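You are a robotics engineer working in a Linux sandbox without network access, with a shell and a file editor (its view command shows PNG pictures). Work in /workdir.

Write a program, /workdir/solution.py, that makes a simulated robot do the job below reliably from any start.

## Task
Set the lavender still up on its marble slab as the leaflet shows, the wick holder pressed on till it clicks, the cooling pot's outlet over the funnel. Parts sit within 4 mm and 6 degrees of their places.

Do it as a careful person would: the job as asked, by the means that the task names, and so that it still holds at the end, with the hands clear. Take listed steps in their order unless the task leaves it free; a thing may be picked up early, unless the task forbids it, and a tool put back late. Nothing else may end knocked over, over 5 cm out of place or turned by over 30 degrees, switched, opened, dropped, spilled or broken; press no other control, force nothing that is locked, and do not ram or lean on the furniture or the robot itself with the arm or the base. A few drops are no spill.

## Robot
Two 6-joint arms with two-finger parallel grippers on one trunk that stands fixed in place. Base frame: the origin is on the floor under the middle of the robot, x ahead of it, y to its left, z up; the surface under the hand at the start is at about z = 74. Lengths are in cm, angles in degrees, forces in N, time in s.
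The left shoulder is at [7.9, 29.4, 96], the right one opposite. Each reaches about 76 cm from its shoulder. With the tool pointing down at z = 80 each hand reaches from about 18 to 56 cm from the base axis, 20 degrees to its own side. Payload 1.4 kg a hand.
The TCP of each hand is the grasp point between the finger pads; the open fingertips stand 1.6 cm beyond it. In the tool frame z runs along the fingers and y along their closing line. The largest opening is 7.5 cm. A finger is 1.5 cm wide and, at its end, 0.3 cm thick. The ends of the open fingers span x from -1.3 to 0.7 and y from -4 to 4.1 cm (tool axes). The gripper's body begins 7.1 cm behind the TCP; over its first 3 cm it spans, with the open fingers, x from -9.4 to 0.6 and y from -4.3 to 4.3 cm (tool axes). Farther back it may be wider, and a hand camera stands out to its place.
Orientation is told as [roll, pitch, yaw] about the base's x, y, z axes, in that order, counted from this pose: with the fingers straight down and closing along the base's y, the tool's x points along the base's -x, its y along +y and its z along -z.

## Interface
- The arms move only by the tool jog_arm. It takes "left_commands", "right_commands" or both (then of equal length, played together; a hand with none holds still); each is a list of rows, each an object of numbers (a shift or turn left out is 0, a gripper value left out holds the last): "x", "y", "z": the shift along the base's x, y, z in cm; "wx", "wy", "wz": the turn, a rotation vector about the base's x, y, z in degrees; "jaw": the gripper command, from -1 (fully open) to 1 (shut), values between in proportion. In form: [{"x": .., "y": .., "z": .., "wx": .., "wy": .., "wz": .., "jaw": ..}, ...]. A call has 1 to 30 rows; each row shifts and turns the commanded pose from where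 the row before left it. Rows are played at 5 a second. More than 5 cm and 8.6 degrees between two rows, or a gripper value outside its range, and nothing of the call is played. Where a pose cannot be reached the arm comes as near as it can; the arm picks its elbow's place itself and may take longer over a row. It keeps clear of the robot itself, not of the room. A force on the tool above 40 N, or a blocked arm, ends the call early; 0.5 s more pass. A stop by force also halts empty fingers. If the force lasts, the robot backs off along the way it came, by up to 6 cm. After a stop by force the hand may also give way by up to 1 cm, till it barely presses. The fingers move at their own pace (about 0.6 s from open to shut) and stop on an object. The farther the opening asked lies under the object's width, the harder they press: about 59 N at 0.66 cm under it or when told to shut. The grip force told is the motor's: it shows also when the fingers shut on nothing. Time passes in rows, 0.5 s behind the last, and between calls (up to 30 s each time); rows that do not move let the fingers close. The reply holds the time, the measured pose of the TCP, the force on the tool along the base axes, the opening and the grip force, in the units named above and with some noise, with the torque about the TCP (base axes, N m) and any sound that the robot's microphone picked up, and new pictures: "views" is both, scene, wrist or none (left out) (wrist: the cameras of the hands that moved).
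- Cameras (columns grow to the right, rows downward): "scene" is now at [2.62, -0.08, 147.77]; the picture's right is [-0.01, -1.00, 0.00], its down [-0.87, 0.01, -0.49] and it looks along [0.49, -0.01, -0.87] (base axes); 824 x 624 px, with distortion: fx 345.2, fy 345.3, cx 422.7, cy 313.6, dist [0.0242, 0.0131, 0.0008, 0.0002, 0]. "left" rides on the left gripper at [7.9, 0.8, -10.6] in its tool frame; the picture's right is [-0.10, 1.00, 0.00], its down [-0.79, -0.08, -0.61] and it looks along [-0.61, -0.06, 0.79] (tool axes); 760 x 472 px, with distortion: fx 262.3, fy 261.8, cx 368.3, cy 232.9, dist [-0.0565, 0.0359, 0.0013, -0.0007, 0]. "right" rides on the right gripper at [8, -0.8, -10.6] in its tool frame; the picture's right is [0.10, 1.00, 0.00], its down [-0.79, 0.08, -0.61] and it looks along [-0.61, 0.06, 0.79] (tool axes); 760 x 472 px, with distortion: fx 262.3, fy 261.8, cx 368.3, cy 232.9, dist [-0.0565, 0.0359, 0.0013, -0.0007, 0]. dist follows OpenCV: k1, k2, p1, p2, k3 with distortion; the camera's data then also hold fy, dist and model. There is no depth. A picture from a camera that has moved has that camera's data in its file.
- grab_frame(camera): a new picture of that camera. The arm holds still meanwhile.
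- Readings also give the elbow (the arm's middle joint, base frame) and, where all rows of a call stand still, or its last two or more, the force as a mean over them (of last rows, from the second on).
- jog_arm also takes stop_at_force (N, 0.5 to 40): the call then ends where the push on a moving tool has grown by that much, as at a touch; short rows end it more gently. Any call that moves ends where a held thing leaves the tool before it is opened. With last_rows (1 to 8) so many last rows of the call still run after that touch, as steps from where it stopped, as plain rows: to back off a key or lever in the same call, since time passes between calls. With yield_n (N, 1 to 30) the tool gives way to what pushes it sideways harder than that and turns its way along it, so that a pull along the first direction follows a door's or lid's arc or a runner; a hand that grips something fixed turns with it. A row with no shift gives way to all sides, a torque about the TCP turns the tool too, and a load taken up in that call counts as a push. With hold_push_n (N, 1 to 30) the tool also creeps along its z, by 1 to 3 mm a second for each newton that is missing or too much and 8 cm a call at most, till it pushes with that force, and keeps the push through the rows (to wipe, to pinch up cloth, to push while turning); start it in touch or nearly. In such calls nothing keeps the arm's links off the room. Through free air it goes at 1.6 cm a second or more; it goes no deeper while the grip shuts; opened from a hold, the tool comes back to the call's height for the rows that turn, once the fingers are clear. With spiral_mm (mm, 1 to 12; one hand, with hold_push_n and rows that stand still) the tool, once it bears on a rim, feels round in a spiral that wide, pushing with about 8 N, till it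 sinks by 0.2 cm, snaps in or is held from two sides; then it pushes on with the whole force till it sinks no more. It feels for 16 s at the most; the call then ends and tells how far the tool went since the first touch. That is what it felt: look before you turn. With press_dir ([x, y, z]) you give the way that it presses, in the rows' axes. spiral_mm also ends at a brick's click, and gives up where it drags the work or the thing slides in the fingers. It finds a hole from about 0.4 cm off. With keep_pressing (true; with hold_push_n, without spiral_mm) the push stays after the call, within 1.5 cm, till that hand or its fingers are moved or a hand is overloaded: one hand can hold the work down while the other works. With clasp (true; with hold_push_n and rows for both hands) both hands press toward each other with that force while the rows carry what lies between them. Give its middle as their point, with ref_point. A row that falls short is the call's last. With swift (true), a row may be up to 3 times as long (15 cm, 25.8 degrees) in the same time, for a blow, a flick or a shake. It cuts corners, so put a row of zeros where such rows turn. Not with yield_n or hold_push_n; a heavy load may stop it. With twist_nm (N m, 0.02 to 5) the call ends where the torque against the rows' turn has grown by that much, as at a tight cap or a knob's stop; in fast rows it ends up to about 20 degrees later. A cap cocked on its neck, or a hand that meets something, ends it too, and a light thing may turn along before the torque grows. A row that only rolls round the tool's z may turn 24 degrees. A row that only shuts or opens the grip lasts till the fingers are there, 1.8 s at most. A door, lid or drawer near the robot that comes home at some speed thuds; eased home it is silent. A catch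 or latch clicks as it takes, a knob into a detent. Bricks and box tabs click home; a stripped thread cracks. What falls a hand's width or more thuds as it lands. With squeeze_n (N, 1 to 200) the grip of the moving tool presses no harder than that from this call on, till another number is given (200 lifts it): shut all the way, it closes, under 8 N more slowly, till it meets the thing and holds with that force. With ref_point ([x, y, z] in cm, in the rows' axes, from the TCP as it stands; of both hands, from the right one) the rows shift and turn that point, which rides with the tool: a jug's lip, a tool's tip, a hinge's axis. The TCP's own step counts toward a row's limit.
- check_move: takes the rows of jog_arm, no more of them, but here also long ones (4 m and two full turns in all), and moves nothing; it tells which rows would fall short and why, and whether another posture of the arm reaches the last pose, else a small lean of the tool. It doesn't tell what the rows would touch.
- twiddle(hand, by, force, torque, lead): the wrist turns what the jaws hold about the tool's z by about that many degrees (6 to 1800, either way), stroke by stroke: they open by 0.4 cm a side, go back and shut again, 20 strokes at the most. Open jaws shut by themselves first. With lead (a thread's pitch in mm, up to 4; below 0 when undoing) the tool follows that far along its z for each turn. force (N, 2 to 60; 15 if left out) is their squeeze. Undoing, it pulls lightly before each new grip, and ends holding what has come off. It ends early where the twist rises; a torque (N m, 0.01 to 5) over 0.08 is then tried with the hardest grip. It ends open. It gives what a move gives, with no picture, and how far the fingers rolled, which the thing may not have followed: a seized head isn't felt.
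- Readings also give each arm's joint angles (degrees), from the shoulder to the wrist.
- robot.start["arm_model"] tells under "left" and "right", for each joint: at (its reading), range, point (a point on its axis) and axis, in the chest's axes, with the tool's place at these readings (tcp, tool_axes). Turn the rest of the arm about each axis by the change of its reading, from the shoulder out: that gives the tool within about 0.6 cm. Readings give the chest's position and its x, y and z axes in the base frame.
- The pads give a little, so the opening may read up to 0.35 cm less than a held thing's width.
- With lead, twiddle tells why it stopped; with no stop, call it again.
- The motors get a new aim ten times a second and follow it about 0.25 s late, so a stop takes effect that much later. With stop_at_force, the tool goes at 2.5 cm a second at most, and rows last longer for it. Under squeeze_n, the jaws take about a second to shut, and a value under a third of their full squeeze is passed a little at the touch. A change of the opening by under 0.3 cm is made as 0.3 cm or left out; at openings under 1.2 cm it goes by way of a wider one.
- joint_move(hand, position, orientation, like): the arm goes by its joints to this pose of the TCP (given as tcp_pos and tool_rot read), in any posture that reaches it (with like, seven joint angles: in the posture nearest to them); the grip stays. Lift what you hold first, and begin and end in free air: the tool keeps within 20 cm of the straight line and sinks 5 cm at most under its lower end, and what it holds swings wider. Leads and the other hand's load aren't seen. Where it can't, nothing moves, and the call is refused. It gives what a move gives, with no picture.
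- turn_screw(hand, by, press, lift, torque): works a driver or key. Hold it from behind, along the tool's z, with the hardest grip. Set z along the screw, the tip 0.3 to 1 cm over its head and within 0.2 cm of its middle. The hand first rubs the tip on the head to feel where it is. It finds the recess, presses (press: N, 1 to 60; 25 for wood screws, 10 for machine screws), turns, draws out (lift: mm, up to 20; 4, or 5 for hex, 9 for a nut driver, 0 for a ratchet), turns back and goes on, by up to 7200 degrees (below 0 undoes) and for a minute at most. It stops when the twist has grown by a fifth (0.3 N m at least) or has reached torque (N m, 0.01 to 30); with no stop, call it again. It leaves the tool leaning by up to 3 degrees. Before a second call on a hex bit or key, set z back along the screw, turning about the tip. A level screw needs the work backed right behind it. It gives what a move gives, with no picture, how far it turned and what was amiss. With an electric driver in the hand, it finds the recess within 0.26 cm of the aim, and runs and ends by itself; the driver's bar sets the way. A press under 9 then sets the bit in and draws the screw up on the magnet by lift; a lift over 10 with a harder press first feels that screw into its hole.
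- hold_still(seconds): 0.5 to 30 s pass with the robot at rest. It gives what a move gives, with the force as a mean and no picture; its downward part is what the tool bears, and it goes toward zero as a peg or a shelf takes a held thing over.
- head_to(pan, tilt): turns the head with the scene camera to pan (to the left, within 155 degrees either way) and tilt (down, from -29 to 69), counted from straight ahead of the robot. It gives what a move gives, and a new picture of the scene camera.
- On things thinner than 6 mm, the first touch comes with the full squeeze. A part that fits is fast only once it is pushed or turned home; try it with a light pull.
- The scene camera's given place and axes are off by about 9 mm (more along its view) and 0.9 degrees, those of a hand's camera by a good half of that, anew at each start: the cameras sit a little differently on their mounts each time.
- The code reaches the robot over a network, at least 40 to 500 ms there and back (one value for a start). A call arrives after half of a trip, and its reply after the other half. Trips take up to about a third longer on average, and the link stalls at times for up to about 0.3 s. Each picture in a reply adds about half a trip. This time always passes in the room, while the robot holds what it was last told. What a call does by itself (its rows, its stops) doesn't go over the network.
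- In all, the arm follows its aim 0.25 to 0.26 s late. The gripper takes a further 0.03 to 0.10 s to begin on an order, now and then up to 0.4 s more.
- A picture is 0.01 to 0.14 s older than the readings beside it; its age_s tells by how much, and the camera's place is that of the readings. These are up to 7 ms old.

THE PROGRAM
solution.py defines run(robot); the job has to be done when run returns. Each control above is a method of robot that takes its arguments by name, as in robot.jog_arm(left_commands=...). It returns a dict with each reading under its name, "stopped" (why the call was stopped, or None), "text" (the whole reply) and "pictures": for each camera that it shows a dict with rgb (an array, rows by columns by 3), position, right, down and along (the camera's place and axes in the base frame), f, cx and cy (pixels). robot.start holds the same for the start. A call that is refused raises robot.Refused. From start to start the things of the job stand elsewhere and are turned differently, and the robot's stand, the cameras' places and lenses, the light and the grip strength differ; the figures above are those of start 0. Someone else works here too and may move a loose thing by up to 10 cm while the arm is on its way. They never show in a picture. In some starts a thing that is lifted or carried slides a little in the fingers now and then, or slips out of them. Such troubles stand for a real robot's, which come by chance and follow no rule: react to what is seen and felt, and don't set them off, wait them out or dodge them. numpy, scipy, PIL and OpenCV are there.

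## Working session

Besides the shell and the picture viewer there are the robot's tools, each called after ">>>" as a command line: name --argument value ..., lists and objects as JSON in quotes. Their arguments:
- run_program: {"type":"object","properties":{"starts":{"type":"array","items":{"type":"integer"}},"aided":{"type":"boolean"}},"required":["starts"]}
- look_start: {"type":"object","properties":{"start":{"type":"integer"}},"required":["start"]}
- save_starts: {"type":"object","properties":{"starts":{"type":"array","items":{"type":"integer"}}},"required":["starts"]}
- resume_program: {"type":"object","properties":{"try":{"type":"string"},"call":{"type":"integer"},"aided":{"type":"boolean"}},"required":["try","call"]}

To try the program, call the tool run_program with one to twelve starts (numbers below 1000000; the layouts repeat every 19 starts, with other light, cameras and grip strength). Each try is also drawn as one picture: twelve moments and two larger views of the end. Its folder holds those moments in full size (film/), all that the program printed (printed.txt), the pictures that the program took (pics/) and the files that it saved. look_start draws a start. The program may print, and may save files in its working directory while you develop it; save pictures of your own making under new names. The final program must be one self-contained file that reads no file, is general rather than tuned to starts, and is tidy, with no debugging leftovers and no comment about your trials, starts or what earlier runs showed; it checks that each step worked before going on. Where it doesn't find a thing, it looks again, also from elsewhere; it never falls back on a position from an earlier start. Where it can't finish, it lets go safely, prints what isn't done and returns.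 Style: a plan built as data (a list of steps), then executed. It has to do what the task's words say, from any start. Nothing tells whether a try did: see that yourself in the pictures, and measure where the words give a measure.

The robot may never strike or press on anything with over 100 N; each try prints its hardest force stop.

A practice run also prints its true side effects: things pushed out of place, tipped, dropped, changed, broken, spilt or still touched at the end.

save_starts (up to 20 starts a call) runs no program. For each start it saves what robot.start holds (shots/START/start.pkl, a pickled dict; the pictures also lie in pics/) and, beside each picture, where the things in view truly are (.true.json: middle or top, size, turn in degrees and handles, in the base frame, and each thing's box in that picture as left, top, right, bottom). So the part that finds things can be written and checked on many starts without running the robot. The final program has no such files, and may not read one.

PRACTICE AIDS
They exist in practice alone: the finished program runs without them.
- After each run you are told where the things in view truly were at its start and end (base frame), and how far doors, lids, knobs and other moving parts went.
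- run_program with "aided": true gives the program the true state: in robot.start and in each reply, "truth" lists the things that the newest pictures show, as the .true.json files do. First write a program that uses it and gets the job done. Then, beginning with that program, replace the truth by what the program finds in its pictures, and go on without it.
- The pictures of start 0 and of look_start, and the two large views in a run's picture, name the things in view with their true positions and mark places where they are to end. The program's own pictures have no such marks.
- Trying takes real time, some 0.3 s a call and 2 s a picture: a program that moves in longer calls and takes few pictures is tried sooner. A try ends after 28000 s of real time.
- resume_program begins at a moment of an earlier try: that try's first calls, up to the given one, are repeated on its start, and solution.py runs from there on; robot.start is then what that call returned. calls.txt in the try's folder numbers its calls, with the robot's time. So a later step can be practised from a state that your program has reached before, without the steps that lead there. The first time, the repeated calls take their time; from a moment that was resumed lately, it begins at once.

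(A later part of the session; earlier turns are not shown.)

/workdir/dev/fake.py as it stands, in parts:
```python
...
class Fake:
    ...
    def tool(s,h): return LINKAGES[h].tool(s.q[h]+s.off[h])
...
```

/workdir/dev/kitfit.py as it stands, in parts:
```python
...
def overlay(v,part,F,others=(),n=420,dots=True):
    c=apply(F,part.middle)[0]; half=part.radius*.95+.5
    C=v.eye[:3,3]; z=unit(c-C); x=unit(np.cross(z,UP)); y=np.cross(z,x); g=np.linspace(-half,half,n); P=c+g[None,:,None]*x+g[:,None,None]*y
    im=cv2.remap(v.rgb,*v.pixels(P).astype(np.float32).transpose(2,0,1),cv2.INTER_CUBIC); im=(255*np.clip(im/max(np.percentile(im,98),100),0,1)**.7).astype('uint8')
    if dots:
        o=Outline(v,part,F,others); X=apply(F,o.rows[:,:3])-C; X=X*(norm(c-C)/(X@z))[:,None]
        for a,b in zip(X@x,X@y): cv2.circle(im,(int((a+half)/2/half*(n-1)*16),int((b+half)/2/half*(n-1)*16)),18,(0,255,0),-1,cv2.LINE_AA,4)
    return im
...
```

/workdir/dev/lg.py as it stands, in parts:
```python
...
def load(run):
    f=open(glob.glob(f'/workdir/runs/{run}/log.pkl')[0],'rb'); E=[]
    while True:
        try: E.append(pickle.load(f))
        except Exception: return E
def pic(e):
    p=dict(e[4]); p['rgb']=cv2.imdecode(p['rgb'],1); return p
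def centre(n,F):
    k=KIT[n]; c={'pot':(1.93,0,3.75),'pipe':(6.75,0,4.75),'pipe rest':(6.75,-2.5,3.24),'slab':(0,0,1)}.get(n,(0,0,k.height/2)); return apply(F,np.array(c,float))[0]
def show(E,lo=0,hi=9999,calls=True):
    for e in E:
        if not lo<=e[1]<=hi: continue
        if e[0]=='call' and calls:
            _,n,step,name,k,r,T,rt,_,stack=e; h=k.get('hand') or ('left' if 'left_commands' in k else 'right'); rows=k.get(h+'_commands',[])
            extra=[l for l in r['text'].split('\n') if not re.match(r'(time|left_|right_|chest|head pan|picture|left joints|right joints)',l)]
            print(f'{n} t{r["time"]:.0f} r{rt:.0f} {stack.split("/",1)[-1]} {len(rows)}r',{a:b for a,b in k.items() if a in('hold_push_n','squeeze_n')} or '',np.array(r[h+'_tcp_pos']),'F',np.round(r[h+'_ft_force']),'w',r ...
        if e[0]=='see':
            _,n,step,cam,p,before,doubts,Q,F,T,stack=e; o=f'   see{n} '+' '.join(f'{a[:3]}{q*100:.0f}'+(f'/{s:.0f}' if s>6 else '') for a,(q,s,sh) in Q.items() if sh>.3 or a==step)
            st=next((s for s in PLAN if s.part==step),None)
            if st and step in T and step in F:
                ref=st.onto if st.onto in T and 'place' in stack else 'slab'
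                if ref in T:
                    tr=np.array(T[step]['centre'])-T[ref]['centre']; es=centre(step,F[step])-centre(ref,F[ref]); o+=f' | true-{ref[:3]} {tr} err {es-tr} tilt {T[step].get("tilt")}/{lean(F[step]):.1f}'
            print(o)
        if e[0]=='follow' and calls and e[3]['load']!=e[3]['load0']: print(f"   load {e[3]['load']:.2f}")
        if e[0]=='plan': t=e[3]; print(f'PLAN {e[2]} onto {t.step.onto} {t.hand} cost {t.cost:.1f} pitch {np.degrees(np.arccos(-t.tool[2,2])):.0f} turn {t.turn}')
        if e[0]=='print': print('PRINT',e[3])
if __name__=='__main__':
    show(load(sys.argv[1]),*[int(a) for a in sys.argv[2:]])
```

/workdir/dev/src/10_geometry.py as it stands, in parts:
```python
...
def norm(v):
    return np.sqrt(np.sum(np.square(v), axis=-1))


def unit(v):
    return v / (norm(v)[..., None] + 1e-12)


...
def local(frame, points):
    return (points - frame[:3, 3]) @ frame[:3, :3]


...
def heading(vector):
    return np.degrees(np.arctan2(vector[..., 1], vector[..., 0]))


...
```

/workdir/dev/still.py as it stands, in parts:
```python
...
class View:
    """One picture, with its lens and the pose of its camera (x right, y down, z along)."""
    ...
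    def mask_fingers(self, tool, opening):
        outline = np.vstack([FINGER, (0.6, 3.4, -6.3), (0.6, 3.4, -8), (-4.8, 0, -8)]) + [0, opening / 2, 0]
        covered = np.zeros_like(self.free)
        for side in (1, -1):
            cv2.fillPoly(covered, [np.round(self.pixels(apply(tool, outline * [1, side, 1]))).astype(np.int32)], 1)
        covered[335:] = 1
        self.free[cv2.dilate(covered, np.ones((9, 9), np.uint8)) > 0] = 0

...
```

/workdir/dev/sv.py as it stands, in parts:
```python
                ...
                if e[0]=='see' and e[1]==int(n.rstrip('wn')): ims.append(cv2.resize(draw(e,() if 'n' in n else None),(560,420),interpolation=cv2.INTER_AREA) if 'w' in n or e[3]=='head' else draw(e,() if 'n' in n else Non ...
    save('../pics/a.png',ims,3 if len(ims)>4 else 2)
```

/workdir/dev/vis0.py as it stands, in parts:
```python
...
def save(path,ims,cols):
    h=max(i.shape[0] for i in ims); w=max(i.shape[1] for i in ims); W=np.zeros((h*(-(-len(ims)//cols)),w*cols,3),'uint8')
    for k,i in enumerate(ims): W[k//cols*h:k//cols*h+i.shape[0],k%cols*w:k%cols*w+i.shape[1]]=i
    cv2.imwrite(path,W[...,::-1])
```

>>> run_program --starts '[0,1,3,4]' --aided true

```text
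start 0: the program ran to its end; ended at 597 s after 242 calls; force stops 0; side effects: hs neck is still touched; picture: runs/012_start0/film.png
truly, at the start (base frame, cm): marble slab middle [42.3, -1.5, 75.0], turned -89.0 degrees; spirit burner middle [42.2, 45.5, 75.6], turned 84.0 degrees; iron trivet middle [46.1, 26.9, 76.9], turned 87.0 degrees; copper boiler middle [30.5, 38.3, 77.7], turned 32.0 degrees; copper column middle [34.1, 22.7, 76.8], turned 107.0 degrees; lavender sieve middle [56.4, 23.6, 77.0], turned 87.0 degrees; onion dome middle [57.9, 7.6, 77.3], turned 147.0 degrees; scent flask middle [33.2, -25.2, 76.5], turned -1.0 degrees; little funnel middle [30.2, -19.0, 75.4], turned 141.0 degrees; walnut pedestal middle [53.9, -3.6, 77.5], turned 4.0 degrees; cooling pot middle [44.4, -38.0, 77.7], turned 66.0 degrees; cooling coil middle [33.5, -42.2, 79.2], turned -99.0 degrees; swan neck pipe middle [58.8, -37.1, 79.4], turned -89.0 degrees; still thermometer middle [60.8, -22.9, 75.1], turned 95.0 degrees; wick holder middle [32.1, 12.2, 74.9], turned -21.0 degrees; pipe holder middle [56.3, -37.2, 77.2], turned -89.0 degrees
truly, at the end (base frame, cm): marble slab middle [42.3, -1.5, 75.0], turned -89.0 degrees; spirit burner middle [42.2, 7.7, 77.0], turned 54.0 degrees; iron trivet middle [42.3, 7.9, 78.3], turned 91.0 degrees; copper boiler middle [42.4, 7.9, 84.1], turned -97.0 degrees; copper column middle [42.4, 7.8, 89.4], turned 19.0 degrees; onion dome middle [42.5, 7.8, 94.6], turned 157.0 degrees; scent flask middle [42.4, -12.9, 77.9], turned -82.0 degrees; little funnel middle [42.4, -12.9, 80.6], turned 51.0 degrees; walnut pedestal middle [42.4, -5.6, 78.9], turned 13.0 degrees; cooling pot middle [42.6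, -7.5, 85.5], turned -86.0 degrees; cooling coil middle [42.5, -5.6, 87.9], turned -109.0 degrees; swan neck pipe middle [42.8, 1.4, 100.0], turned -93.0 degrees; still thermometer middle [60.8, -22.9, 75.1], turned 95.0 degrees; leaflet middle [76.7, -3.2, 87.3], turned -87.0 degrees
[161] Trying again: the right arm was stopped: stopped in row 8 (right hand): the held thing left the tool; the commanded pose is now the measured one.
[242] Trying again: the pipe does not go into its seat.
[242] Stopped: cannot set it down
calls 242 sim 596.5 real 2426

start 1: the program ran to its end; ended at 419 s after 169 calls; force stops 1, the hardest at 40 N; side effects: hs flask is still touched; picture: runs/012_start1/film.png
truly, at the start (base frame, cm): marble slab middle [43.8, -0.4, 75.0], turned -162.0 degrees; spirit burner middle [53.5, 33.5, 75.6], turned 15.0 degrees; iron trivet middle [33.1, 21.4, 76.9], turned 118.0 degrees; copper boiler middle [47.2, 22.1, 77.7], turned -84.0 degrees; copper column middle [45.0, 47.6, 76.8], turned 82.0 degrees; lavender sieve middle [44.0, 37.1, 77.0], turned -63.0 degrees; onion dome middle [66.6, 27.6, 77.3], turned 28.0 degrees; scent flask middle [44.5, -19.9, 76.5], turned -41.0 degrees; little funnel middle [55.4, -15.8, 75.4], turned -117.0 degrees; walnut pedestal middle [44.9, -35.1, 77.5], turned 31.0 degrees; cooling pot middle [32.3, -41.9, 77.7], turned 27.0 degrees; cooling coil middle [33.3, -20.9, 79.2], turned -58.0 degrees; swan neck pipe middle [60.8, -40.4, 79.4], turned -103.0 degrees; still thermometer middle [58.6, -22.8, 75.1], turned -125.0 degrees; wick holder middle [27.7, 39.4, 74.9], turned 93.0 degrees; pipe holder middle [58.3, -39.8, 77.2], turned -103.0 degrees
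truly, at the end (base frame, cm): marble slab middle [43.8, -0.4, 75.0], turned -162.0 degrees; spirit burner middle [52.7, 2.4, 77.0], turned -28.0 degrees; iron trivet middle [52.7, 2.5, 78.3], turned -162.0 degrees; copper boiler middle [52.7, 2.5, 84.1], turned -68.0 degrees; copper column middle [52.6, 2.4, 89.4], turned -22.0 degrees; onion dome middle [52.7, 2.5, 94.6], turned -6.0 degrees; scent flask middle [33.9, -3.5, 79.0], turned -45.0 degrees; little funnel middle [55.4, -15.8, 75.4], turned -117.0 degrees; walnut pedestal middle [44.9, -35.1, 77.5], turned 31.0 degrees; cooling pot middle [32.3, -41.9, 77.7], turned 27.0 degrees; cooling coil middle [33.3, -20.9, 79.2], turned -58.0 degrees; swan neck pipe middle [60.8, -40.4, 79.4], turned -103.0 degrees; still thermometer middle [58.6, -22.8, 75.1], turned -125.0 degrees; leaflet middle [77.8, -2.7, 87.3], turned -101.0 degrees; pipe holder middle [58.3, -39.8, 77.2], turned -103.0 degrees
[72] Trying again: the boiler is not where it should be.
[169] Trying again: the flask does not go into its seat.
[169] Stopped: cannot set it down
calls 169 sim 418.7 real 1542

start 3: the program ran to its end; ended at 362 s after 129 calls; force stops 1, the hardest at 40 N; side effects: hs flask is still touched; picture: runs/012_start3/film.png
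truly, at the start (base frame, cm): marble slab middle [47.2, 3.2, 75.0], turned 5.0 degrees; spirit burner middle [62.1, 17.9, 75.6], turned 169.0 degrees; iron trivet middle [37.4, 17.8, 76.9], turned 90.0 degrees; copper boiler middle [51.7, 19.3, 77.7], turned -109.0 degrees; copper column middle [35.8, 30.6, 76.8], turned 55.0 degrees; lavender sieve middle [46.2, 47.9, 77.0], turned -63.0 degrees; onion dome middle [63.0, 31.7, 77.3], turned -84.0 degrees; scent flask middle [54.6, -17.0, 76.5], turned -62.0 degrees; little funnel middle [48.7, -52.3, 75.4], turned -66.0 degrees; walnut pedestal middle [37.8, -25.3, 77.5], turned -84.0 degrees; cooling pot middle [49.2, -32.7, 77.7], turned -94.0 degrees; cooling coil middle [38.7, -40.5, 79.2], turned -3.0 degrees; swan neck pipe middle [66.7, -40.7, 79.4], turned -104.0 degrees; still thermometer middle [60.4, -24.2, 75.1], turned -75.0 degrees; wick holder middle [47.7, 33.7, 74.9], turned -63.0 degrees
truly, at the end (base frame, cm): marble slab middle [47.2, 3.2, 75.0], turned 5.0 degrees; iron trivet middle [37.9, 2.5, 78.3], turned 5.0 degrees; copper boiler middle [37.9, 2.4, 84.1], turned -143.0 degrees; copper column middle [37.8, 2.4, 89.4], turned 81.0 degrees; onion dome middle [37.9, 2.4, 94.6], turned -128.0 degrees; scent flask middle [55.0, -16.9, 80.0], turned -62.0 degrees; little funnel middle [48.7, -52.3, 75.4], turned -66.0 degrees; walnut pedestal middle [37.8, -25.3, 77.5], turned -84.0 degrees; cooling pot middle [49.2, -32.7, 77.7], turned -94.0 degrees; cooling coil middle [38.7, -40.5, 79.2], turned -3.0 degrees; swan neck pipe middle [66.7, -40.7, 79.4], turned -104.0 degrees; still thermometer middle [60.4, -24.2, 75.1], turned -75.0 degrees; pipe holder middle [64.2, -40.1, 77.2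], turned -104.0 degrees; leaflet middle [81.5, 1.5, 87.3], turned -87.0 degrees
[129] Trying again: out of the right arm's reach.
[129] Stopped: cannot set it down
calls 129 sim 362.0 real 1233

start 4: the program ran to its end; ended at 662 s after 234 calls; force stops 0; side effects: none; picture: runs/012_start4/film.png
truly, at the start (base frame, cm): marble slab middle [38.6, 0.4, 75.0], turned -90.0 degrees; spirit burner middle [24.4, 23.2, 75.6], turned -155.0 degrees; iron trivet middle [38.3, 23.2, 76.9], turned 164.0 degrees; copper boiler middle [54.4, 30.8, 77.7], turned -4.0 degrees; copper column middle [62.7, 42.3, 76.8], turned -54.0 degrees; lavender sieve middle [40.1, 34.9, 77.0], turned 68.0 degrees; onion dome middle [52.4, 15.4, 77.3], turned -91.0 degrees; scent flask middle [37.3, -22.7, 76.5], turned 113.0 degrees; little funnel middle [47.7, -19.9, 75.4], turned -76.0 degrees; walnut pedestal middle [51.6, -4.6, 77.5], turned 81.0 degrees; cooling pot middle [24.3, -22.9, 77.7], turned 65.0 degrees; cooling coil middle [38.0, -36.9, 79.2], turned 173.0 degrees; swan neck pipe middle [51.5, -34.5, 79.4], turned -92.0 degrees; wick holder middle [24.3, 44.4, 74.9], turned 44.0 degrees; pipe holder middle [49.0, -34.4, 77.2], turned -92.0 degrees; leaflet middle [70.1, -2.4, 87.3], turned -99.0 degrees
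truly, at the end (base frame, cm): marble slab middle [38.6, 0.4, 75.0], turned -90.0 degrees; iron trivet middle [38.6, 9.5, 78.3], turned 90.0 degrees; copper boiler middle [38.6, 9.5, 84.1], turned -33.0 degrees; copper column middle [38.6, 9.6, 89.4], turned -123.0 degrees; onion dome middle [38.7, 9.7, 94.6], turned -101.0 degrees; scent flask middle [38.6, -11.1, 77.9], turned -165.0 degrees; little funnel middle [38.7, -11.1, 80.6], turned -66.0 degrees; walnut pedestal middle [38.6, -3.8, 78.9], turned 82.0 degrees; cooling pot middle [38.6, -5.8, 85.5], turned -89.0 degrees; cooling coil middle [38.5, -3.9, 87.9], turned 164.0 degrees; swan neck pipe middle [38.6, 3.0, 96.7], turned -91.0 degrees; still thermometer middle [38.6, 9.7, 101.5], turned -46.0 degrees; pipe holder middle [48.9, -34.4, 77.2], turned -92.0 degrees
[89] Trying again: the sieve is not where it should be.
calls 234 sim 662.2 real 2609
```

View /workdir/runs/012_start4/film.png

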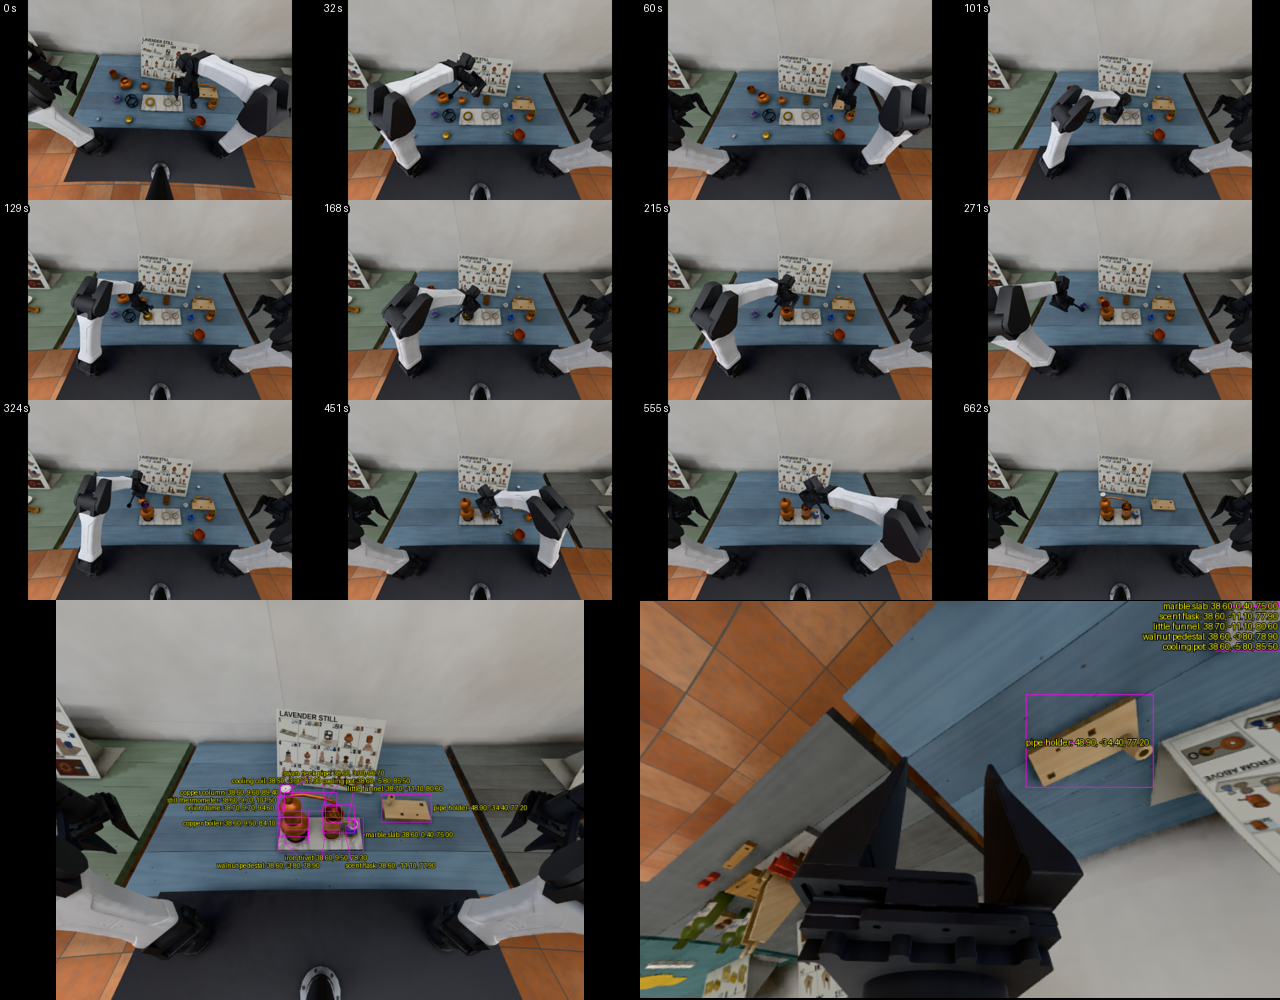

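```bash
cd /workdir/dev; export OMP_NUM_THREADS=1 OPENBLAS_NUM_THREADS=1; python lg.py 012_start1 132 169 | cut -c1-210; echo; python lg.py 012_start3 120 129 | cut -c1-210
```

```text
132 t340 r1183 place/trim/trim 3r  [52.44  2.63 99.66] F [ 2. -2. -1.] w 2.24 stops so far: 1, the hardest at 40 N
133 t342 r1195 place/glide 6r  [52.39  2.69 98.31] F [ 6. -4.  1.] w 2.24 stops so far: 1, the hardest at 40 N
   see133 col44 pip66 pip38 ped49 fla37 fun54 the52 dom42 | true-col [0.1 0.1 5.2] err [-0.01 -0.01  0.01] tilt 0/0.1
134 t345 r1212 place/release/push 4r  [52.36  2.72 98.28] F [ 4. -3.  0.] w 2.24 stops so far: 1, the hardest at 40 N
135 t346 r1218 place/release/set_opening 1r  [52.36  2.72 98.28] F [ 2. -1.  1.] w 4.34 stops so far: 1, the hardest at 40 N
136 t348 r1224 place/release/glide 7r  [ 52.45   2.7  102.87] F [-6.  4. -3.] w 4.34 stops so far: 1, the hardest at 40 N
   see136 pip66 pip42 ped53 fun62 the48 dom51 | true-col [0.1 0.1 5.2] err [-0.03  0.01 -0.02] tilt 0/0.4
PLAN flask onto slab right cost 0.7 pitch 15 turn 160.0
137 t354 r1237 pick/park/go/travel 17r  [ 24.92  47.97 100.09] F [3. 2. 1.] w 4.34 stops so far: 1, the hardest at 40 N
138 t358 r1247 pick/go/travel 14r  [ 45.14 -19.6   84.24] F [-0.  1.  2.] w 3.9 stops so far: 1, the hardest at 40 N
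   see138 sla50 pip74 pip52 tri47 fun48 bur35 the43 fla52 | true-sla [  0.7 -19.5   1.5] err [-0.43 -0.09  0.01] tilt 0/0.0
139 t361 r1254 pick/glide 8r  [ 45.05 -19.29  80.17] F [1. 0. 2.] w 3.9 stops so far: 1, the hardest at 40 N
   see139 sla40 pip60 fun51 the39 fla50 | true-sla [  0.7 -19.5   1.5] err [-0.44 -0.08  0.01] tilt 0/0.0
140 t363 r1260 pick/glide 4r  [ 45.07 -19.29  79.54] F [ 0. -1.  2.] w 3.9 stops so far: 1, the hardest at 40 N
141 t365 r1265 pick/trim 3r  [ 44.81 -19.32  79.47] F [-3. -2.  1.] w 3.9 stops so far: 1, the hardest at 40 N
142 t366 r1268 pick/trim 3r  [ 44.79 -19.29  79.46] F [-2. -2.  0.] w 3.9 stops so far: 1, the hardest at 40 N
143 t368 r1272 pick/set_opening 1r {'squeeze_n': 22} [ 44.75 -19.21  79.51] F [-1. -1.  5.] w 2.11 stops so far: 1, the hardest at 40 N
144 t370 r1282 pick/glide 7r  [ 45.23 -19.32  83.21] F [ 0. -0. -3.] w 1.77 stops so far: 1, the hardest at 40 N
   load 1.20
   see144 sla38 pip72 pip45 tri48 fun61 bur43 the45 fla52 | true-sla [  1.2 -19.5   4.7] err [-0.64 -0.24  0.17] tilt 1/0.7
145 t374 r1299 place/go/travel 12r  [33.32 -1.66 83.61] F [ 1. -1.  2.] w 1.77 stops so far: 1, the hardest at 40 N
   load 0.81
   see145 sla45 fun51 the38 fla52 | true-sla [-10.   -3.1   5.1] err [-0.27  0.25  0.32] tilt 2/1.6
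146 t377 r1312 place/glide 5r  [33.17 -1.77 82.16] F [0. 0. 1.] w 1.77 stops so far: 1, the hardest at 40 N
   load 0.55
   see146 sla45 fun50 the42 fla52 | true-sla [-10.1  -3.2   3.7] err [-0.32  0.22  0.27] tilt 2/1.3
147 t379 r1320 place/trim/trim 3r  [33.2  -1.87 82.14] F [-0. -0.  1.] w 1.77 stops so far: 1, the hardest at 40 N
148 t380 r1326 place/trim/trim 3r  [33.11 -1.92 82.12] F [ 2. -1.  0.] w 1.77 stops so far: 1, the hardest at 40 N
149 t382 r1330 place/trim/trim 3r  [33.21 -1.98 82.1 ] F [-1.  0.  0.] w 1.77 stops so far: 1, the hardest at 40 N
150 t383 r1334 place/trim/trim 3r  [33.15 -1.99 82.09] F [0. 1. 0.] w 1.77 stops so far: 1, the hardest at 40 N
151 t385 r1348 place/glide 6r  [33.3  -1.84 81.9 ] F [-0.  0. 10.] w 1.77 stops so far: 1, the hardest at 40 N
   see151 sla53 fun50 the43 fla53 | true-sla [-10.   -3.4   3.5] err [-0.22  0.26  0.2 ] tilt 2/1.4
152 t388 r1371 place/glide 5r  [33.25 -1.81 81.83] F [-1. -1. 12.] w 1.77 stops so far: 1, the hardest at 40 N
153 t390 r1383 place/glide 4r  [33.86 -1.68 82.74] F [ 0.  0. -3.] w 1.77 stops so far: 1, the hardest at 40 N
154 t392 r1393 place/glide 6r  [33.16 -1.88 82.08] F [ 0. -0.  1.] w 1.77 stops so far: 1, the hardest at 40 N
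   see154 sla43 fun51 the46 fla55 | true-sla [-10.1  -3.5   3.6] err [-0.26  0.31  0.29] tilt 1/1.0
155 t394 r1403 place/trim/trim 3r  [33.2  -1.91 82.08] F [-1. -1.  0.] w 1.77 stops so far: 1, the hardest at 40 N
156 t395 r1408 place/trim/trim 3r  [33.12 -1.93 82.06] F [ 0. -0.  1.] w 1.77 stops so far: 1, the hardest at 40 N
157 t397 r1413 place/trim/trim 3r  [33.18 -1.94 82.04] F [-0.  0.  2.] w 1.77 stops so far: 1, the hardest at 40 N
158 t398 r1418 place/trim/trim 3r  [33.08 -1.93 82.03] F [0. 1. 1.] w 1.77 stops so far: 1, the hardest at 40 N
159 t400 r1431 place/glide 6r  [33.14 -2.   81.86] F [-1. -0. 11.] w 1.77 stops so far: 1, the hardest at 40 N
   see159 sla55 fun52 the46 fla57 | true-sla [-10.2  -3.6   3.5] err [-0.19  0.29  0.16] tilt 1/0.9
160 t403 r1453 place/glide 5r  [33.1  -1.89 81.82] F [-1. -2. 12.] w 1.77 stops so far: 1, the hardest at 40 N
161 t404 r1464 place/glide 4r  [33.55 -1.76 82.74] F [ 0. -0. -4.] w 1.77 stops so far: 1, the hardest at 40 N
162 t406 r1473 place/glide 5r  [33.07 -1.88 82.04] F [1. 1. 1.] w 1.77 stops so far: 1, the hardest at 40 N
   see162 sla52 fun52 the46 fla54 | true-sla [-10.2  -3.4   3.6] err [-0.26  0.26  0.19] tilt 1/1.2
163 t408 r1484 place/trim/trim 3r  [33.15 -1.93 82.02] F [-0.  0.  0.] w 1.77 stops so far: 1, the hardest at 40 N
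164 t410 r1490 place/trim/trim 3r  [33.07 -1.97 81.99] F [-1. -0.  1.] w 1.77 stops so far: 1, the hardest at 40 N
165 t411 r1496 place/trim/trim 3r  [33.13 -2.   82.  ] F [-1. -0.  0.] w 1.77 stops so far: 1, the hardest at 40 N
166 t412 r1501 place/trim/trim 3r  [33.05 -2.   81.98] F [-1. -0.  1.] w 1.77 stops so far: 1, the hardest at 40 N
167 t414 r1514 place/glide 6r  [33.13 -1.99 81.83] F [-2. -2. 10.] w 1.77 stops so far: 1, the hardest at 40 N
   see167 sla55 fun48 the43 fla56 | true-sla [-10.1  -3.6   3.5] err [-0.25  0.3   0.15] tilt 1/1.2
168 t417 r1534 place/glide 5r  [33.1  -1.89 81.81] F [-2. -2. 12.] w 1.77 stops so far: 1, the hardest at 40 N
169 t419 r1542 place/glide 4r  [33.61 -1.71 82.7 ] F [ 0.  0. -3.] w 1.77 stops so far: 1, the hardest at 40 N
PRINT Trying again: the flask does not go into its seat.
PRINT Stopped: cannot set it down

120 t336 r1170 place/release/set_opening 1r  [37.18  1.61 99.02] F [1. 1. 2.] w 4.37 stops so far: 1, the hardest at 40 N
121 t338 r1176 place/release/glide 7r  [ 37.24   1.64 103.27] F [-3.  3. -2.] w 4.37 stops so far: 1, the hardest at 40 N
   see121 sla60 pip62 pip37 pot38 coi34 ped45 fun29 dom45 | true-col [0.1 0.  5.2] err [-0.06  0.08 -0.02] tilt 0/0.9
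PLAN flask onto slab right cost 1.4 pitch 42 turn 40.0
122 t344 r1188 pick/park/go/travel 18r  [ 24.94  48.01 100.07] F [4. 3. 2.] w 4.37 stops so far: 1, the hardest at 40 N
123 t348 r1198 pick/go/travel 16r  [ 54.45 -17.02  82.49] F [ 0. -1.  2.] w 3.91 stops so far: 1, the hardest at 40 N
   see123 pot35/13 pip59/10 pip43 the47 fla25 | true-sla [  7.4 -20.2   1.5] err [ 0.26 -0.15 -0.01] tilt 0/0.0
124 t351 r1205 pick/glide 7r  [ 54.91 -16.91  79.52] F [ 0. -0.  2.] w 3.91 stops so far: 1, the hardest at 40 N
   see124 pot34 pip68 pip50 the52 fla30 | true-sla [  7.4 -20.2   1.5] err [ 0.26 -0.12 -0.01] tilt 0/0.0
125 t354 r1212 pick/glide 5r  [ 54.59 -17.01  78.64] F [ 1. -0.  2.] w 3.91 stops so far: 1, the hardest at 40 N
126 t356 r1215 pick/trim 3r  [ 54.59 -16.99  78.64] F [-1. -2.  1.] w 3.91 stops so far: 1, the hardest at 40 N
127 t357 r1218 pick/trim 3r  [ 54.58 -16.94  78.62] F [-1. -1.  2.] w 3.91 stops so far: 1, the hardest at 40 N
128 t360 r1223 pick/set_opening 1r {'squeeze_n': 22} [ 54.59 -16.95  78.7 ] F [-1. -0.  2.] w 1.85 stops so far: 1, the hardest at 40 N
129 t362 r1232 pick/glide 7r  [ 55.21 -17.03  82.45] F [ 1.  0. -3.] w 1.85 stops so far: 1, the hardest at 40 N
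   load 0.63
   see129 pot40 pip45 pip34 the36 fla34 | true-sla [  7.9 -20.1   5.1] err [ 0.94 -0.44 -0.39] tilt 0/10.3
PRINT Trying again: out of the right arm's reach.
PRINT Stopped: cannot set it down
```

```bash
cd /workdir/dev; export OMP_NUM_THREADS=1 OPENBLAS_NUM_THREADS=1; sed -i "s/(time|left_|right_|chest|head pan|picture|left joints|right joints)/(time|left_|right_|chest|head pan|picture|left joints|right joints|stops so far)/" lg.py; for s in 0 1 3 4; do python lg.py 012_start$s 36 60 | grep -E "press|release" | head -9| cut -c1-220; echo; done; cat > sz.py <<'E'
from sv import *
def zoom(e,name,dots=True,n=370):
    sc=pickle.loads(e[5]); p=pic(e); v=View(p); F=e[8]; v.eye=F[e[3]]
    if e[3]!='head': h=e[3].split()[0]; v.mask_fingers(F[h],sc.openings[h])
    im=overlay(v,KIT[name],F[name],[(KIT[m],F[m]) for m in F if m in KIT and m!=name],n,dots); cv2.putText(im,f'{e[1]} {e[7].get(name,(0,))[0]:.2f}',(5,18),0,.55,(255,255,0),1); return im
if __name__=='__main__':
    ims=[]
    for a in sys.argv[2:]:
        run,ns=a.split(':'); E=load(run)
        for n in ns.split(','):
            ims+=[zoom(e,sys.argv[1],'n' not in n) for e in E if e[0]=='see' and e[1]==int(n.rstrip('n'))]
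    save('../pics/a.png',ims,4)
E
python sz.py flask 012_start1:139,139n,146,146n 012_start3:124,124n,129,129n
```

```text
42 t122 r374 place/press/push 4r  [42.08  7.23 80.1 ] F [-1.  0. 10.] w 1.98 
43 t123 r379 place/press/push 4r  [42.    7.22 79.56] F [ 1. -1. 14.] w 1.98 heard: snap
44 t124 r386 place/press 4r  [42.13  7.09 79.88] F [ 3. -2. -0.] w 1.98 
45 t126 r390 place/release/set_opening 1r  [42.22  7.11 79.77] F [ 3. -2. -1.] w 4.08 
46 t128 r395 place/release/glide 7r  [42.07  7.29 83.98] F [ 1. -0. -4.] w 4.08 
57 t157 r485 place/release/push 4r  [42.99 11.34 81.36] F [ 1. -0.  5.] w 0.47 
58 t158 r488 place/release/set_opening 1r  [42.98 11.35 81.33] F [ 0. -1.  2.] w 2.47 
59 t160 r493 place/release/glide 7r  [43.04 11.36 85.6 ] F [-0.  0. -3.] w 2.47 

48 t134 r415 place/press/push 4r  [52.27  2.5  80.03] F [ 2. -1. 11.] w 1.98 
49 t136 r421 place/press/push 4r  [52.12  2.56 79.77] F [-1.  1. 15.] w 1.98 
50 t137 r427 place/press/push 4r  [51.94  2.66 79.48] F [-2. -0. 21.] w 1.98 
51 t139 r433 place/press/push 4r  [52.31  2.41 79.61] F [-0.  1.  4.] w 1.98 heard: snap stopped in row 4 (left hand): the force on the tool passed its limit at 40 N (the readings are from after the stop); the commanded 
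52 t140 r438 place/press 3r  [52.36  2.46 79.61] F [-7.  4.  2.] w 1.98 
53 t142 r444 place/release/set_opening 1r  [52.41  2.44 79.49] F [-5.  2. -0.] w 4.08 
54 t144 r451 place/release/glide 7r  [51.92  2.76 82.96] F [ 0.  0. -3.] w 4.08 

41 t131 r387 place/press/push 4r  [37.14  0.96 80.43] F [ 1. -1. 12.] w 1.99 
42 t133 r393 place/press/push 4r  [37.02  0.94 80.26] F [ 1. -1. 16.] w 1.99 
43 t134 r399 place/press/push 4r  [37.28  0.95 80.12] F [0. 1. 4.] w 1.99 heard: snap stopped in row 4 (left hand): the force on the tool passed its limit at 40 N (the readings are from after the stop); the commanded pos
44 t136 r404 place/press 3r  [37.22  0.9  80.05] F [2. 0. 9.] w 1.99 
45 t138 r410 place/release/set_opening 1r  [37.49  1.02 80.06] F [1. 1. 7.] w 4.07 
46 t140 r416 place/release/glide 7r  [37.2   1.42 83.98] F [-0.  0. -2.] w 4.09 
57 t172 r513 place/release/push 4r  [33.46  0.14 81.72] F [0. 1. 6.] w 0.46 
58 t173 r516 place/release/set_opening 1r  [33.51  0.03 81.71] F [ 2. -1.  3.] w 2.37 
59 t176 r522 place/release/glide 7r  [33.54  0.17 86.01] F [-1.  0. -3.] w 2.37 

42 t138 r413 place/press/push 4r  [38.29  9.53 79.88] F [ 0.  0. 11.] w 1.98 
43 t139 r419 place/press/push 4r  [38.24  9.57 79.33] F [ 1.  0. 16.] w 1.98 heard: snap
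44 t141 r425 place/press 4r  [38.25  9.32 79.77] F [-0.  0. -4.] w 1.98 
45 t142 r429 place/release/set_opening 1r  [38.4   9.25 79.93] F [-1.  1. -3.] w 4.08 
46 t145 r435 place/release/glide 7r  [38.53  9.21 84.23] F [ 1. -0. -2.] w 4.08 
58 t179 r538 place/release/push 4r  [35.3   6.62 81.51] F [ 0. -0.  4.] w 0.53 
59 t180 r544 place/release/set_opening 1r  [35.26  6.63 81.39] F [-1.  1.  2.] w 2.42 
60 t183 r549 place/release/glide 7r  [35.3   6.63 85.92] F [-0.  0. -3.] w 2.42 
```

View /workdir/pics/a.png

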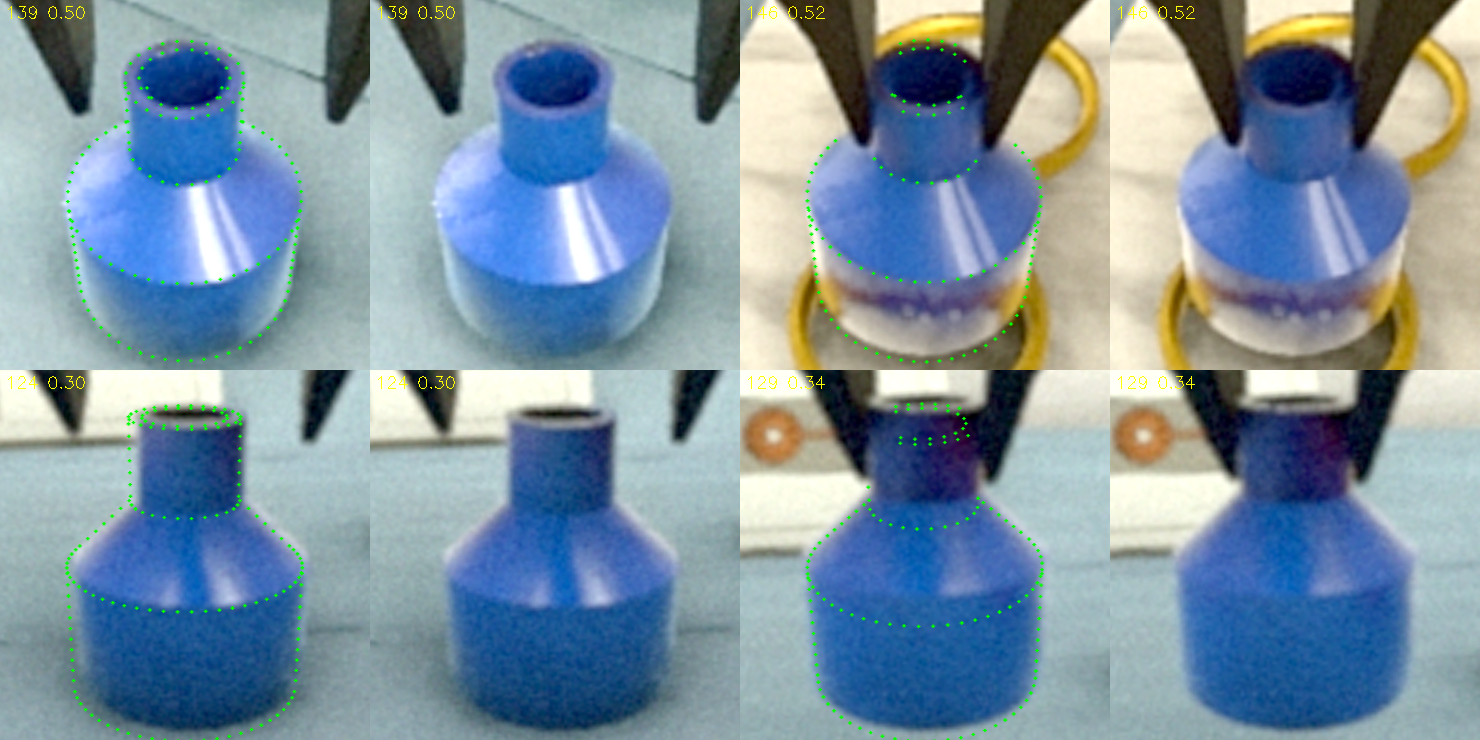

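```bash
cd /workdir/dev; export OMP_NUM_THREADS=1 OPENBLAS_NUM_THREADS=1; cat > t6.py <<'E'
from lg import *
for run in ('012_start0','012_start1','012_start3','012_start4'):
    E=load(run); S_={}
    for e in E:
        if e[0]=='see':
            for n,t in e[9].items(): S_.setdefault(n,t)
    print({n[:4]:t['size'] for n,t in S_.items()})
print(S_['flask'])
for run in ('012_start0','012_start1','012_start3','012_start4'):
  print(run)
  for e in load(run):
    if e[0]=='see' and e[2] in e[9] and 'slab' in e[9] and e[2] in e[7] and e[2]=='flask':
        n=e[2]; F,T=e[8],e[9]; err=centre(n,F[n])-centre('slab',F['slab'])-np.array(T[n]['centre'])+T['slab']['centre']; d=centre(n,F[n])-F[e[3]][:3,3]
        print(e[1],e[10].split('/')[1:3],err,'along',round(err@unit(d),2),'dist',round(norm(d)),'elev',round(np.degrees(np.arcsin(-unit(d)[2]))),round(e[7][n][0],2))
E
python t6.py; cat kit7.txt | cut -c1-400 | grep -E "^(flask|slab)"
```

```text
{'slab': [31.0, 13.6, 2.0], 'burn': [4.4, 4.4, 3.2], 'triv': [8.5, 8.5, 5.8], 'boil': [10.0, 10.0, 7.4], 'colu': [5.8, 5.8, 5.7], 'siev': [4.8, 4.8, 6.0], 'dome': [6.9, 6.7, 6.6], 'flas': [4.2, 4.2, 5.0], 'funn': [3.6, 3.4, 2.9], 'pede': [5.6, 5.6, 7.0], 'pot': [11.0, 7.1, 7.5], 'coil': [6.0, 6.0, 10.5], 'pipe': [18.0, 9.0, 6.5], 'ther': [3.0, 3.0, 2.3], 'wick': [2.1, 2.1, 1.9], 'leaf': [42.0, 19.3, 26.5]}
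{'slab': [31.0, 13.6, 2.0], 'burn': [4.4, 4.4, 3.2], 'triv': [8.5, 8.5, 5.8], 'boil': [10.0, 10.0, 7.4], 'colu': [5.8, 5.8, 5.7], 'siev': [4.8, 4.8, 6.0], 'dome': [6.9, 6.7, 6.6], 'flas': [4.2, 4.2, 5.0], 'funn': [3.6, 3.4, 2.9], 'pede': [5.6, 5.6, 7.0], 'pot': [11.0, 7.1, 7.5], 'coil': [6.0, 6.0, 10.5], 'pipe': [18.0, 9.0, 6.5], 'ther': [3.0, 3.0, 2.3], 'wick': [2.1, 2.1, 1.9], 'leaf': [42.0, 19.3, 26.5]}
{'slab': [31.0, 13.6, 2.0], 'burn': [4.4, 4.4, 3.2], 'triv': [8.5, 8.5, 5.8], 'boil': [10.0, 10.0, 7.4], 'colu': [5.8, 5.8, 5.7], 'siev': [4.8, 4.8, 6.0], 'dome': [6.9, 6.7, 6.6], 'flas': [4.2, 4.2, 5.0], 'funn': [3.6, 3.4, 2.9], 'pede': [5.6, 5.6, 7.0], 'pot': [11.0, 7.1, 7.5], 'coil': [6.0, 6.0, 10.5], 'pipe': [18.0, 9.0, 6.5], 'ther': [3.0, 3.0, 2.3], 'wick': [2.1, 2.1, 1.9], 'leaf': [42.0, 19.3, 26.5]}
{'slab': [31.0, 13.6, 2.0], 'burn': [4.4, 4.4, 3.2], 'triv': [8.5, 8.5, 5.8], 'boil': [10.0, 10.0, 7.4], 'colu': [5.8, 5.8, 5.7], 'siev': [4.8, 4.8, 6.0], 'dome': [6.9, 6.7, 6.6], 'flas': [4.2, 4.2, 5.0], 'funn': [3.6, 3.4, 2.9], 'pede': [5.6, 5.6, 7.0], 'pot': [11.0, 7.1, 7.5], 'coil': [6.0, 6.0, 10.5], 'pipe': [18.0, 9.0, 6.5], 'ther': [3.0, 3.0, 2.3], 'wick': [2.1, 2.1, 1.9], 'leaf': [42.0, 19.3, 26.5]}
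{'name': 'scent flask', 'centre': [37.3, -22.7, 76.5], 'size': [4.2, 4.2, 5.0], 'yaw': 113.0, 'tilt': 0, 'foot_top_z': [74.0, 79.0]}
012_start0
131 ['pick', 'sight'] [ 0.02 -0.14  0.  ] along -0.02 dist 19 elev 66 0.5
132 ['pick', 'sight'] [ 0.01 -0.12  0.01] along -0.03 dist 15 elev 60 0.55
135 ['pick', 'watch'] [ 0.03 -0.12 -0.03] along 0.01 dist 15 elev 59 0.54
136 ['place', 'watch'] [ 0.05 -0.16 -0.  ] along 0.09 dist 15 elev 59 0.62
137 ['place', 'watch'] [ 0.09 -0.11 -0.02] along 0.09 dist 15 elev 59 0.59
138 ['place', 'watch'] [ 0.12 -0.14 -0.08] along 0.16 dist 15 elev 59 0.59
141 ['place', 'sight'] [ 0.07 -0.04 -0.06] along 0.08 dist 19 elev 66 0.5
012_start1
138 ['pick', 'sight'] [-0.43 -0.09  0.01] along -0.24 dist 19 elev 55 0.52
139 ['pick', 'sight'] [-0.44 -0.08  0.01] along -0.29 dist 16 elev 47 0.5
144 ['pick', 'watch'] [-0.64 -0.24  0.17] along -0.59 dist 15 elev 47 0.52
145 ['place', 'watch'] [-0.27  0.25  0.32] along -0.31 dist 15 elev 45 0.52
146 ['place', 'watch'] [-0.32  0.22  0.27] along -0.32 dist 15 elev 45 0.52
151 ['place', 'watch'] [-0.22  0.26  0.2 ] along -0.2 dist 15 elev 45 0.53
154 ['place', 'watch'] [-0.26  0.31  0.29] along -0.28 dist 15 elev 45 0.55
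159 ['place', 'watch'] [-0.19  0.29  0.16] along -0.14 dist 15 elev 45 0.57
162 ['place', 'watch'] [-0.26  0.26  0.19] along -0.21 dist 15 elev 45 0.54
167 ['place', 'watch'] [-0.25  0.3   0.15] along -0.17 dist 15 elev 45 0.56
012_start3
123 ['pick', 'sight'] [ 0.26 -0.15 -0.01] along 0.23 dist 16 elev 32 0.25
124 ['pick', 'sight'] [ 0.26 -0.12 -0.01] along 0.26 dist 14 elev 22 0.3
129 ['pick', 'watch'] [ 0.94 -0.44 -0.39] along 1.05 dist 15 elev 19 0.34
012_start4
124 ['pick', 'sight'] [0.45 0.05 0.01] along 0.14 dist 19 elev 57 0.51
125 ['pick', 'sight'] [0.47 0.04 0.01] along 0.18 dist 15 elev 49 0.5
128 ['pick', 'watch'] [ 0.4   0.05 -0.06] along 0.2 dist 15 elev 48 0.47
129 ['place', 'watch'] [ 0.22  0.04 -0.01] along 0.15 dist 15 elev 48 0.57
130 ['place', 'watch'] [ 0.28  0.03 -0.01] along 0.17 dist 15 elev 48 0.56
132 ['place', 'watch'] [0.22 0.05 0.02] along 0.13 dist 15 elev 48 0.6
134 ['place', 'sight'] [0.22 0.04 0.01] along 0.11 dist 18 elev 57 0.56
slab: [Block("white", (-a15.469, -a6.774, 0), (a15.469, a6.774, z1.191), crease=0.6), ring("brass", r2.426, r3.568, z1.191, z1.853, -9.3), ring("brass", r2.969, r3.215, z1.191, z1.853, 4.2), ring("brass", r2.280, r2.509, z1.191, z1.853, a11.430)]
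```

```bash
cd /workdir/dev; export OMP_NUM_THREADS=1 OPENBLAS_NUM_THREADS=1; cat > t7.py <<'E'
from lg import *
E=load('012_start1')
for e in E:
    if e[0]=='see' and e[1] in (145,146,151,154):
        F=e[8]; print(e[1],'flask in slab',local(F['slab'],F['flask'][:3,3]), 'slab yaw',heading(F['slab'][:3,0]), F['slab'][:3,3])
    if e[0]=='follow' and 143<=e[1]<=156:
        d=e[3]; print(e[1],'goal-q0',d['goal']-d['q0'],'miss',d['goal']-d['q'],'cmd-q',d['cmd']-d['q'],'q',np.round(d['q']),LINKAGES['right'].tool(d['goal'])[:3,3])
E
python t7.py
```

```text
144 goal-q0 [-0.   -5.11 -3.87  8.97  0.    0.  ] miss [ 0.34 -1.9   0.87  0.7   0.04  0.06] cmd-q [ 0.55 -3.24 -0.62  1.79  0.52  0.42] q [ 15.  29. 103.  30.  87. -13.] [ 44.76 -19.21  84.04]
145 goal-q0 [31.41 -5.08  6.25 -1.7   9.32 33.84] miss [ 0.63 -0.44 -0.24  2.19  0.7   0.27] cmd-q [1.05 0.67 0.36 0.36 1.67 1.  ] q [ 46.  24. 109.  26.  95.  20.] [32.68 -1.97 83.84]
145 flask in slab [10.62 -0.2   3.9 ] slab yaw -163.7130283127937 [42.88 -1.34 73.99]
146 goal-q0 [ 0.71  1.32  1.3  -1.08  0.72  0.31] miss [ 0.67 -0.2  -0.19  1.6   0.71  0.23] cmd-q [1.09 0.54 0.5  0.22 1.69 0.96] q [ 46.  26. 111.  23.  95.  20.] [32.64 -1.94 82.26]
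146 flask in slab [10.81 -0.11  2.45] slab yaw -163.72058662459764 [42.87 -1.35 73.99]
147 goal-q0 [0.   0.   0.   1.47 0.   1.46] miss [ 0.31  0.05 -0.13  1.45  0.2   0.52] cmd-q [0.52 0.22 0.13 2.19 0.67 1.25] q [ 46.  26. 111.  23.  95.  21.] [32.69 -2.11 82.06]
148 goal-q0 [ 0.9   0.    0.    1.28  0.   -2.43] miss [ 0.55  0.   -0.03  1.27 -0.04  0.32] cmd-q [ 0.97  0.18  0.23  2.36  0.44 -0.39] q [ 46.  26. 111.  23.  95.  19.] [32.47 -2.01 82.04]
149 goal-q0 [0.   0.   0.   1.17 0.   2.13] miss [ 0.38 -0.   -0.06  1.24  0.1   0.52] cmd-q [0.59 0.17 0.19 2.32 0.57 1.25] q [ 46.  26. 111.  23.  95.  20.] [32.7  -2.13 82.04]
150 goal-q0 [ 0.92  0.    0.    1.17  0.   -1.78] miss [ 0.64 -0.   -0.01  1.2   0.02  0.39] cmd-q [ 1.06  0.17  0.25  2.29  0.5  -0.32] q [ 46.  26. 111.  23.  95.  18.] [32.48 -2.03 82.01]
151 goal-q0 [ 0.8   1.38  0.63 -0.59  1.04  2.5 ] miss [0.69 1.   0.63 0.02 0.3  0.66] cmd-q [ 1.11  1.69  1.39 -1.64  1.27  1.38] q [ 46.  26. 111.  22.  96.  20.] [32.54 -2.02 80.98]
151 flask in slab [10.64  0.13  2.18] slab yaw -163.74614261936244 [42.86 -1.36 73.99]
152 goal-q0 [ 0.71  1.29  0.49 -0.32  0.12  0.89] miss [ 0.64  1.24  0.38 -0.17  0.01  0.36] cmd-q [ 1.06  2.52  1.35 -1.71  0.99  1.09] q [ 46.  26. 111.  22.  96.  20.] [32.58 -1.85 80.88]
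153 goal-q0 [-0.   -1.4  -1.08  2.48  0.   -0.  ] miss [ 0.47 -0.44 -0.39  2.11 -0.01  0.25] cmd-q [ 0.68 -2.41 -1.87  3.08  0.47  0.61] q [ 46.  25. 111.  23.  96.  20.] [33.25 -1.81 83.03]
154 goal-q0 [ 1.12  0.17 -0.21  2.6   0.02  0.6 ] miss [ 0.67 -0.54 -0.52  1.95  0.07  0.04] cmd-q [1.09 0.74 0.45 0.28 0.56 0.77] q [ 46.  26. 111.  23.  96.  21.] [32.6  -1.83 82.52]
154 flask in slab [10.8   0.14  2.37] slab yaw -163.74620552775195 [42.86 -1.36 73.99]
155 goal-q0 [0.   0.   0.   1.29 0.   2.98] miss [ 0.37  0.07 -0.12  1.28  0.1   0.51] cmd-q [0.58 0.31 0.13 2.02 0.58 1.24] q [ 46.  26. 111.  23.  96.  23.] [32.69 -2.06 81.99]
156 goal-q0 [ 1.08  0.    0.    1.21  0.   -2.21] miss [ 0.75 -0.04  0.03  1.2   0.02  0.47] cmd-q [ 1.17  0.19  0.28  2.29  0.5  -0.25] q [ 46.  26. 111.  23.  96.  20.] [32.39 -1.93 81.98]
```

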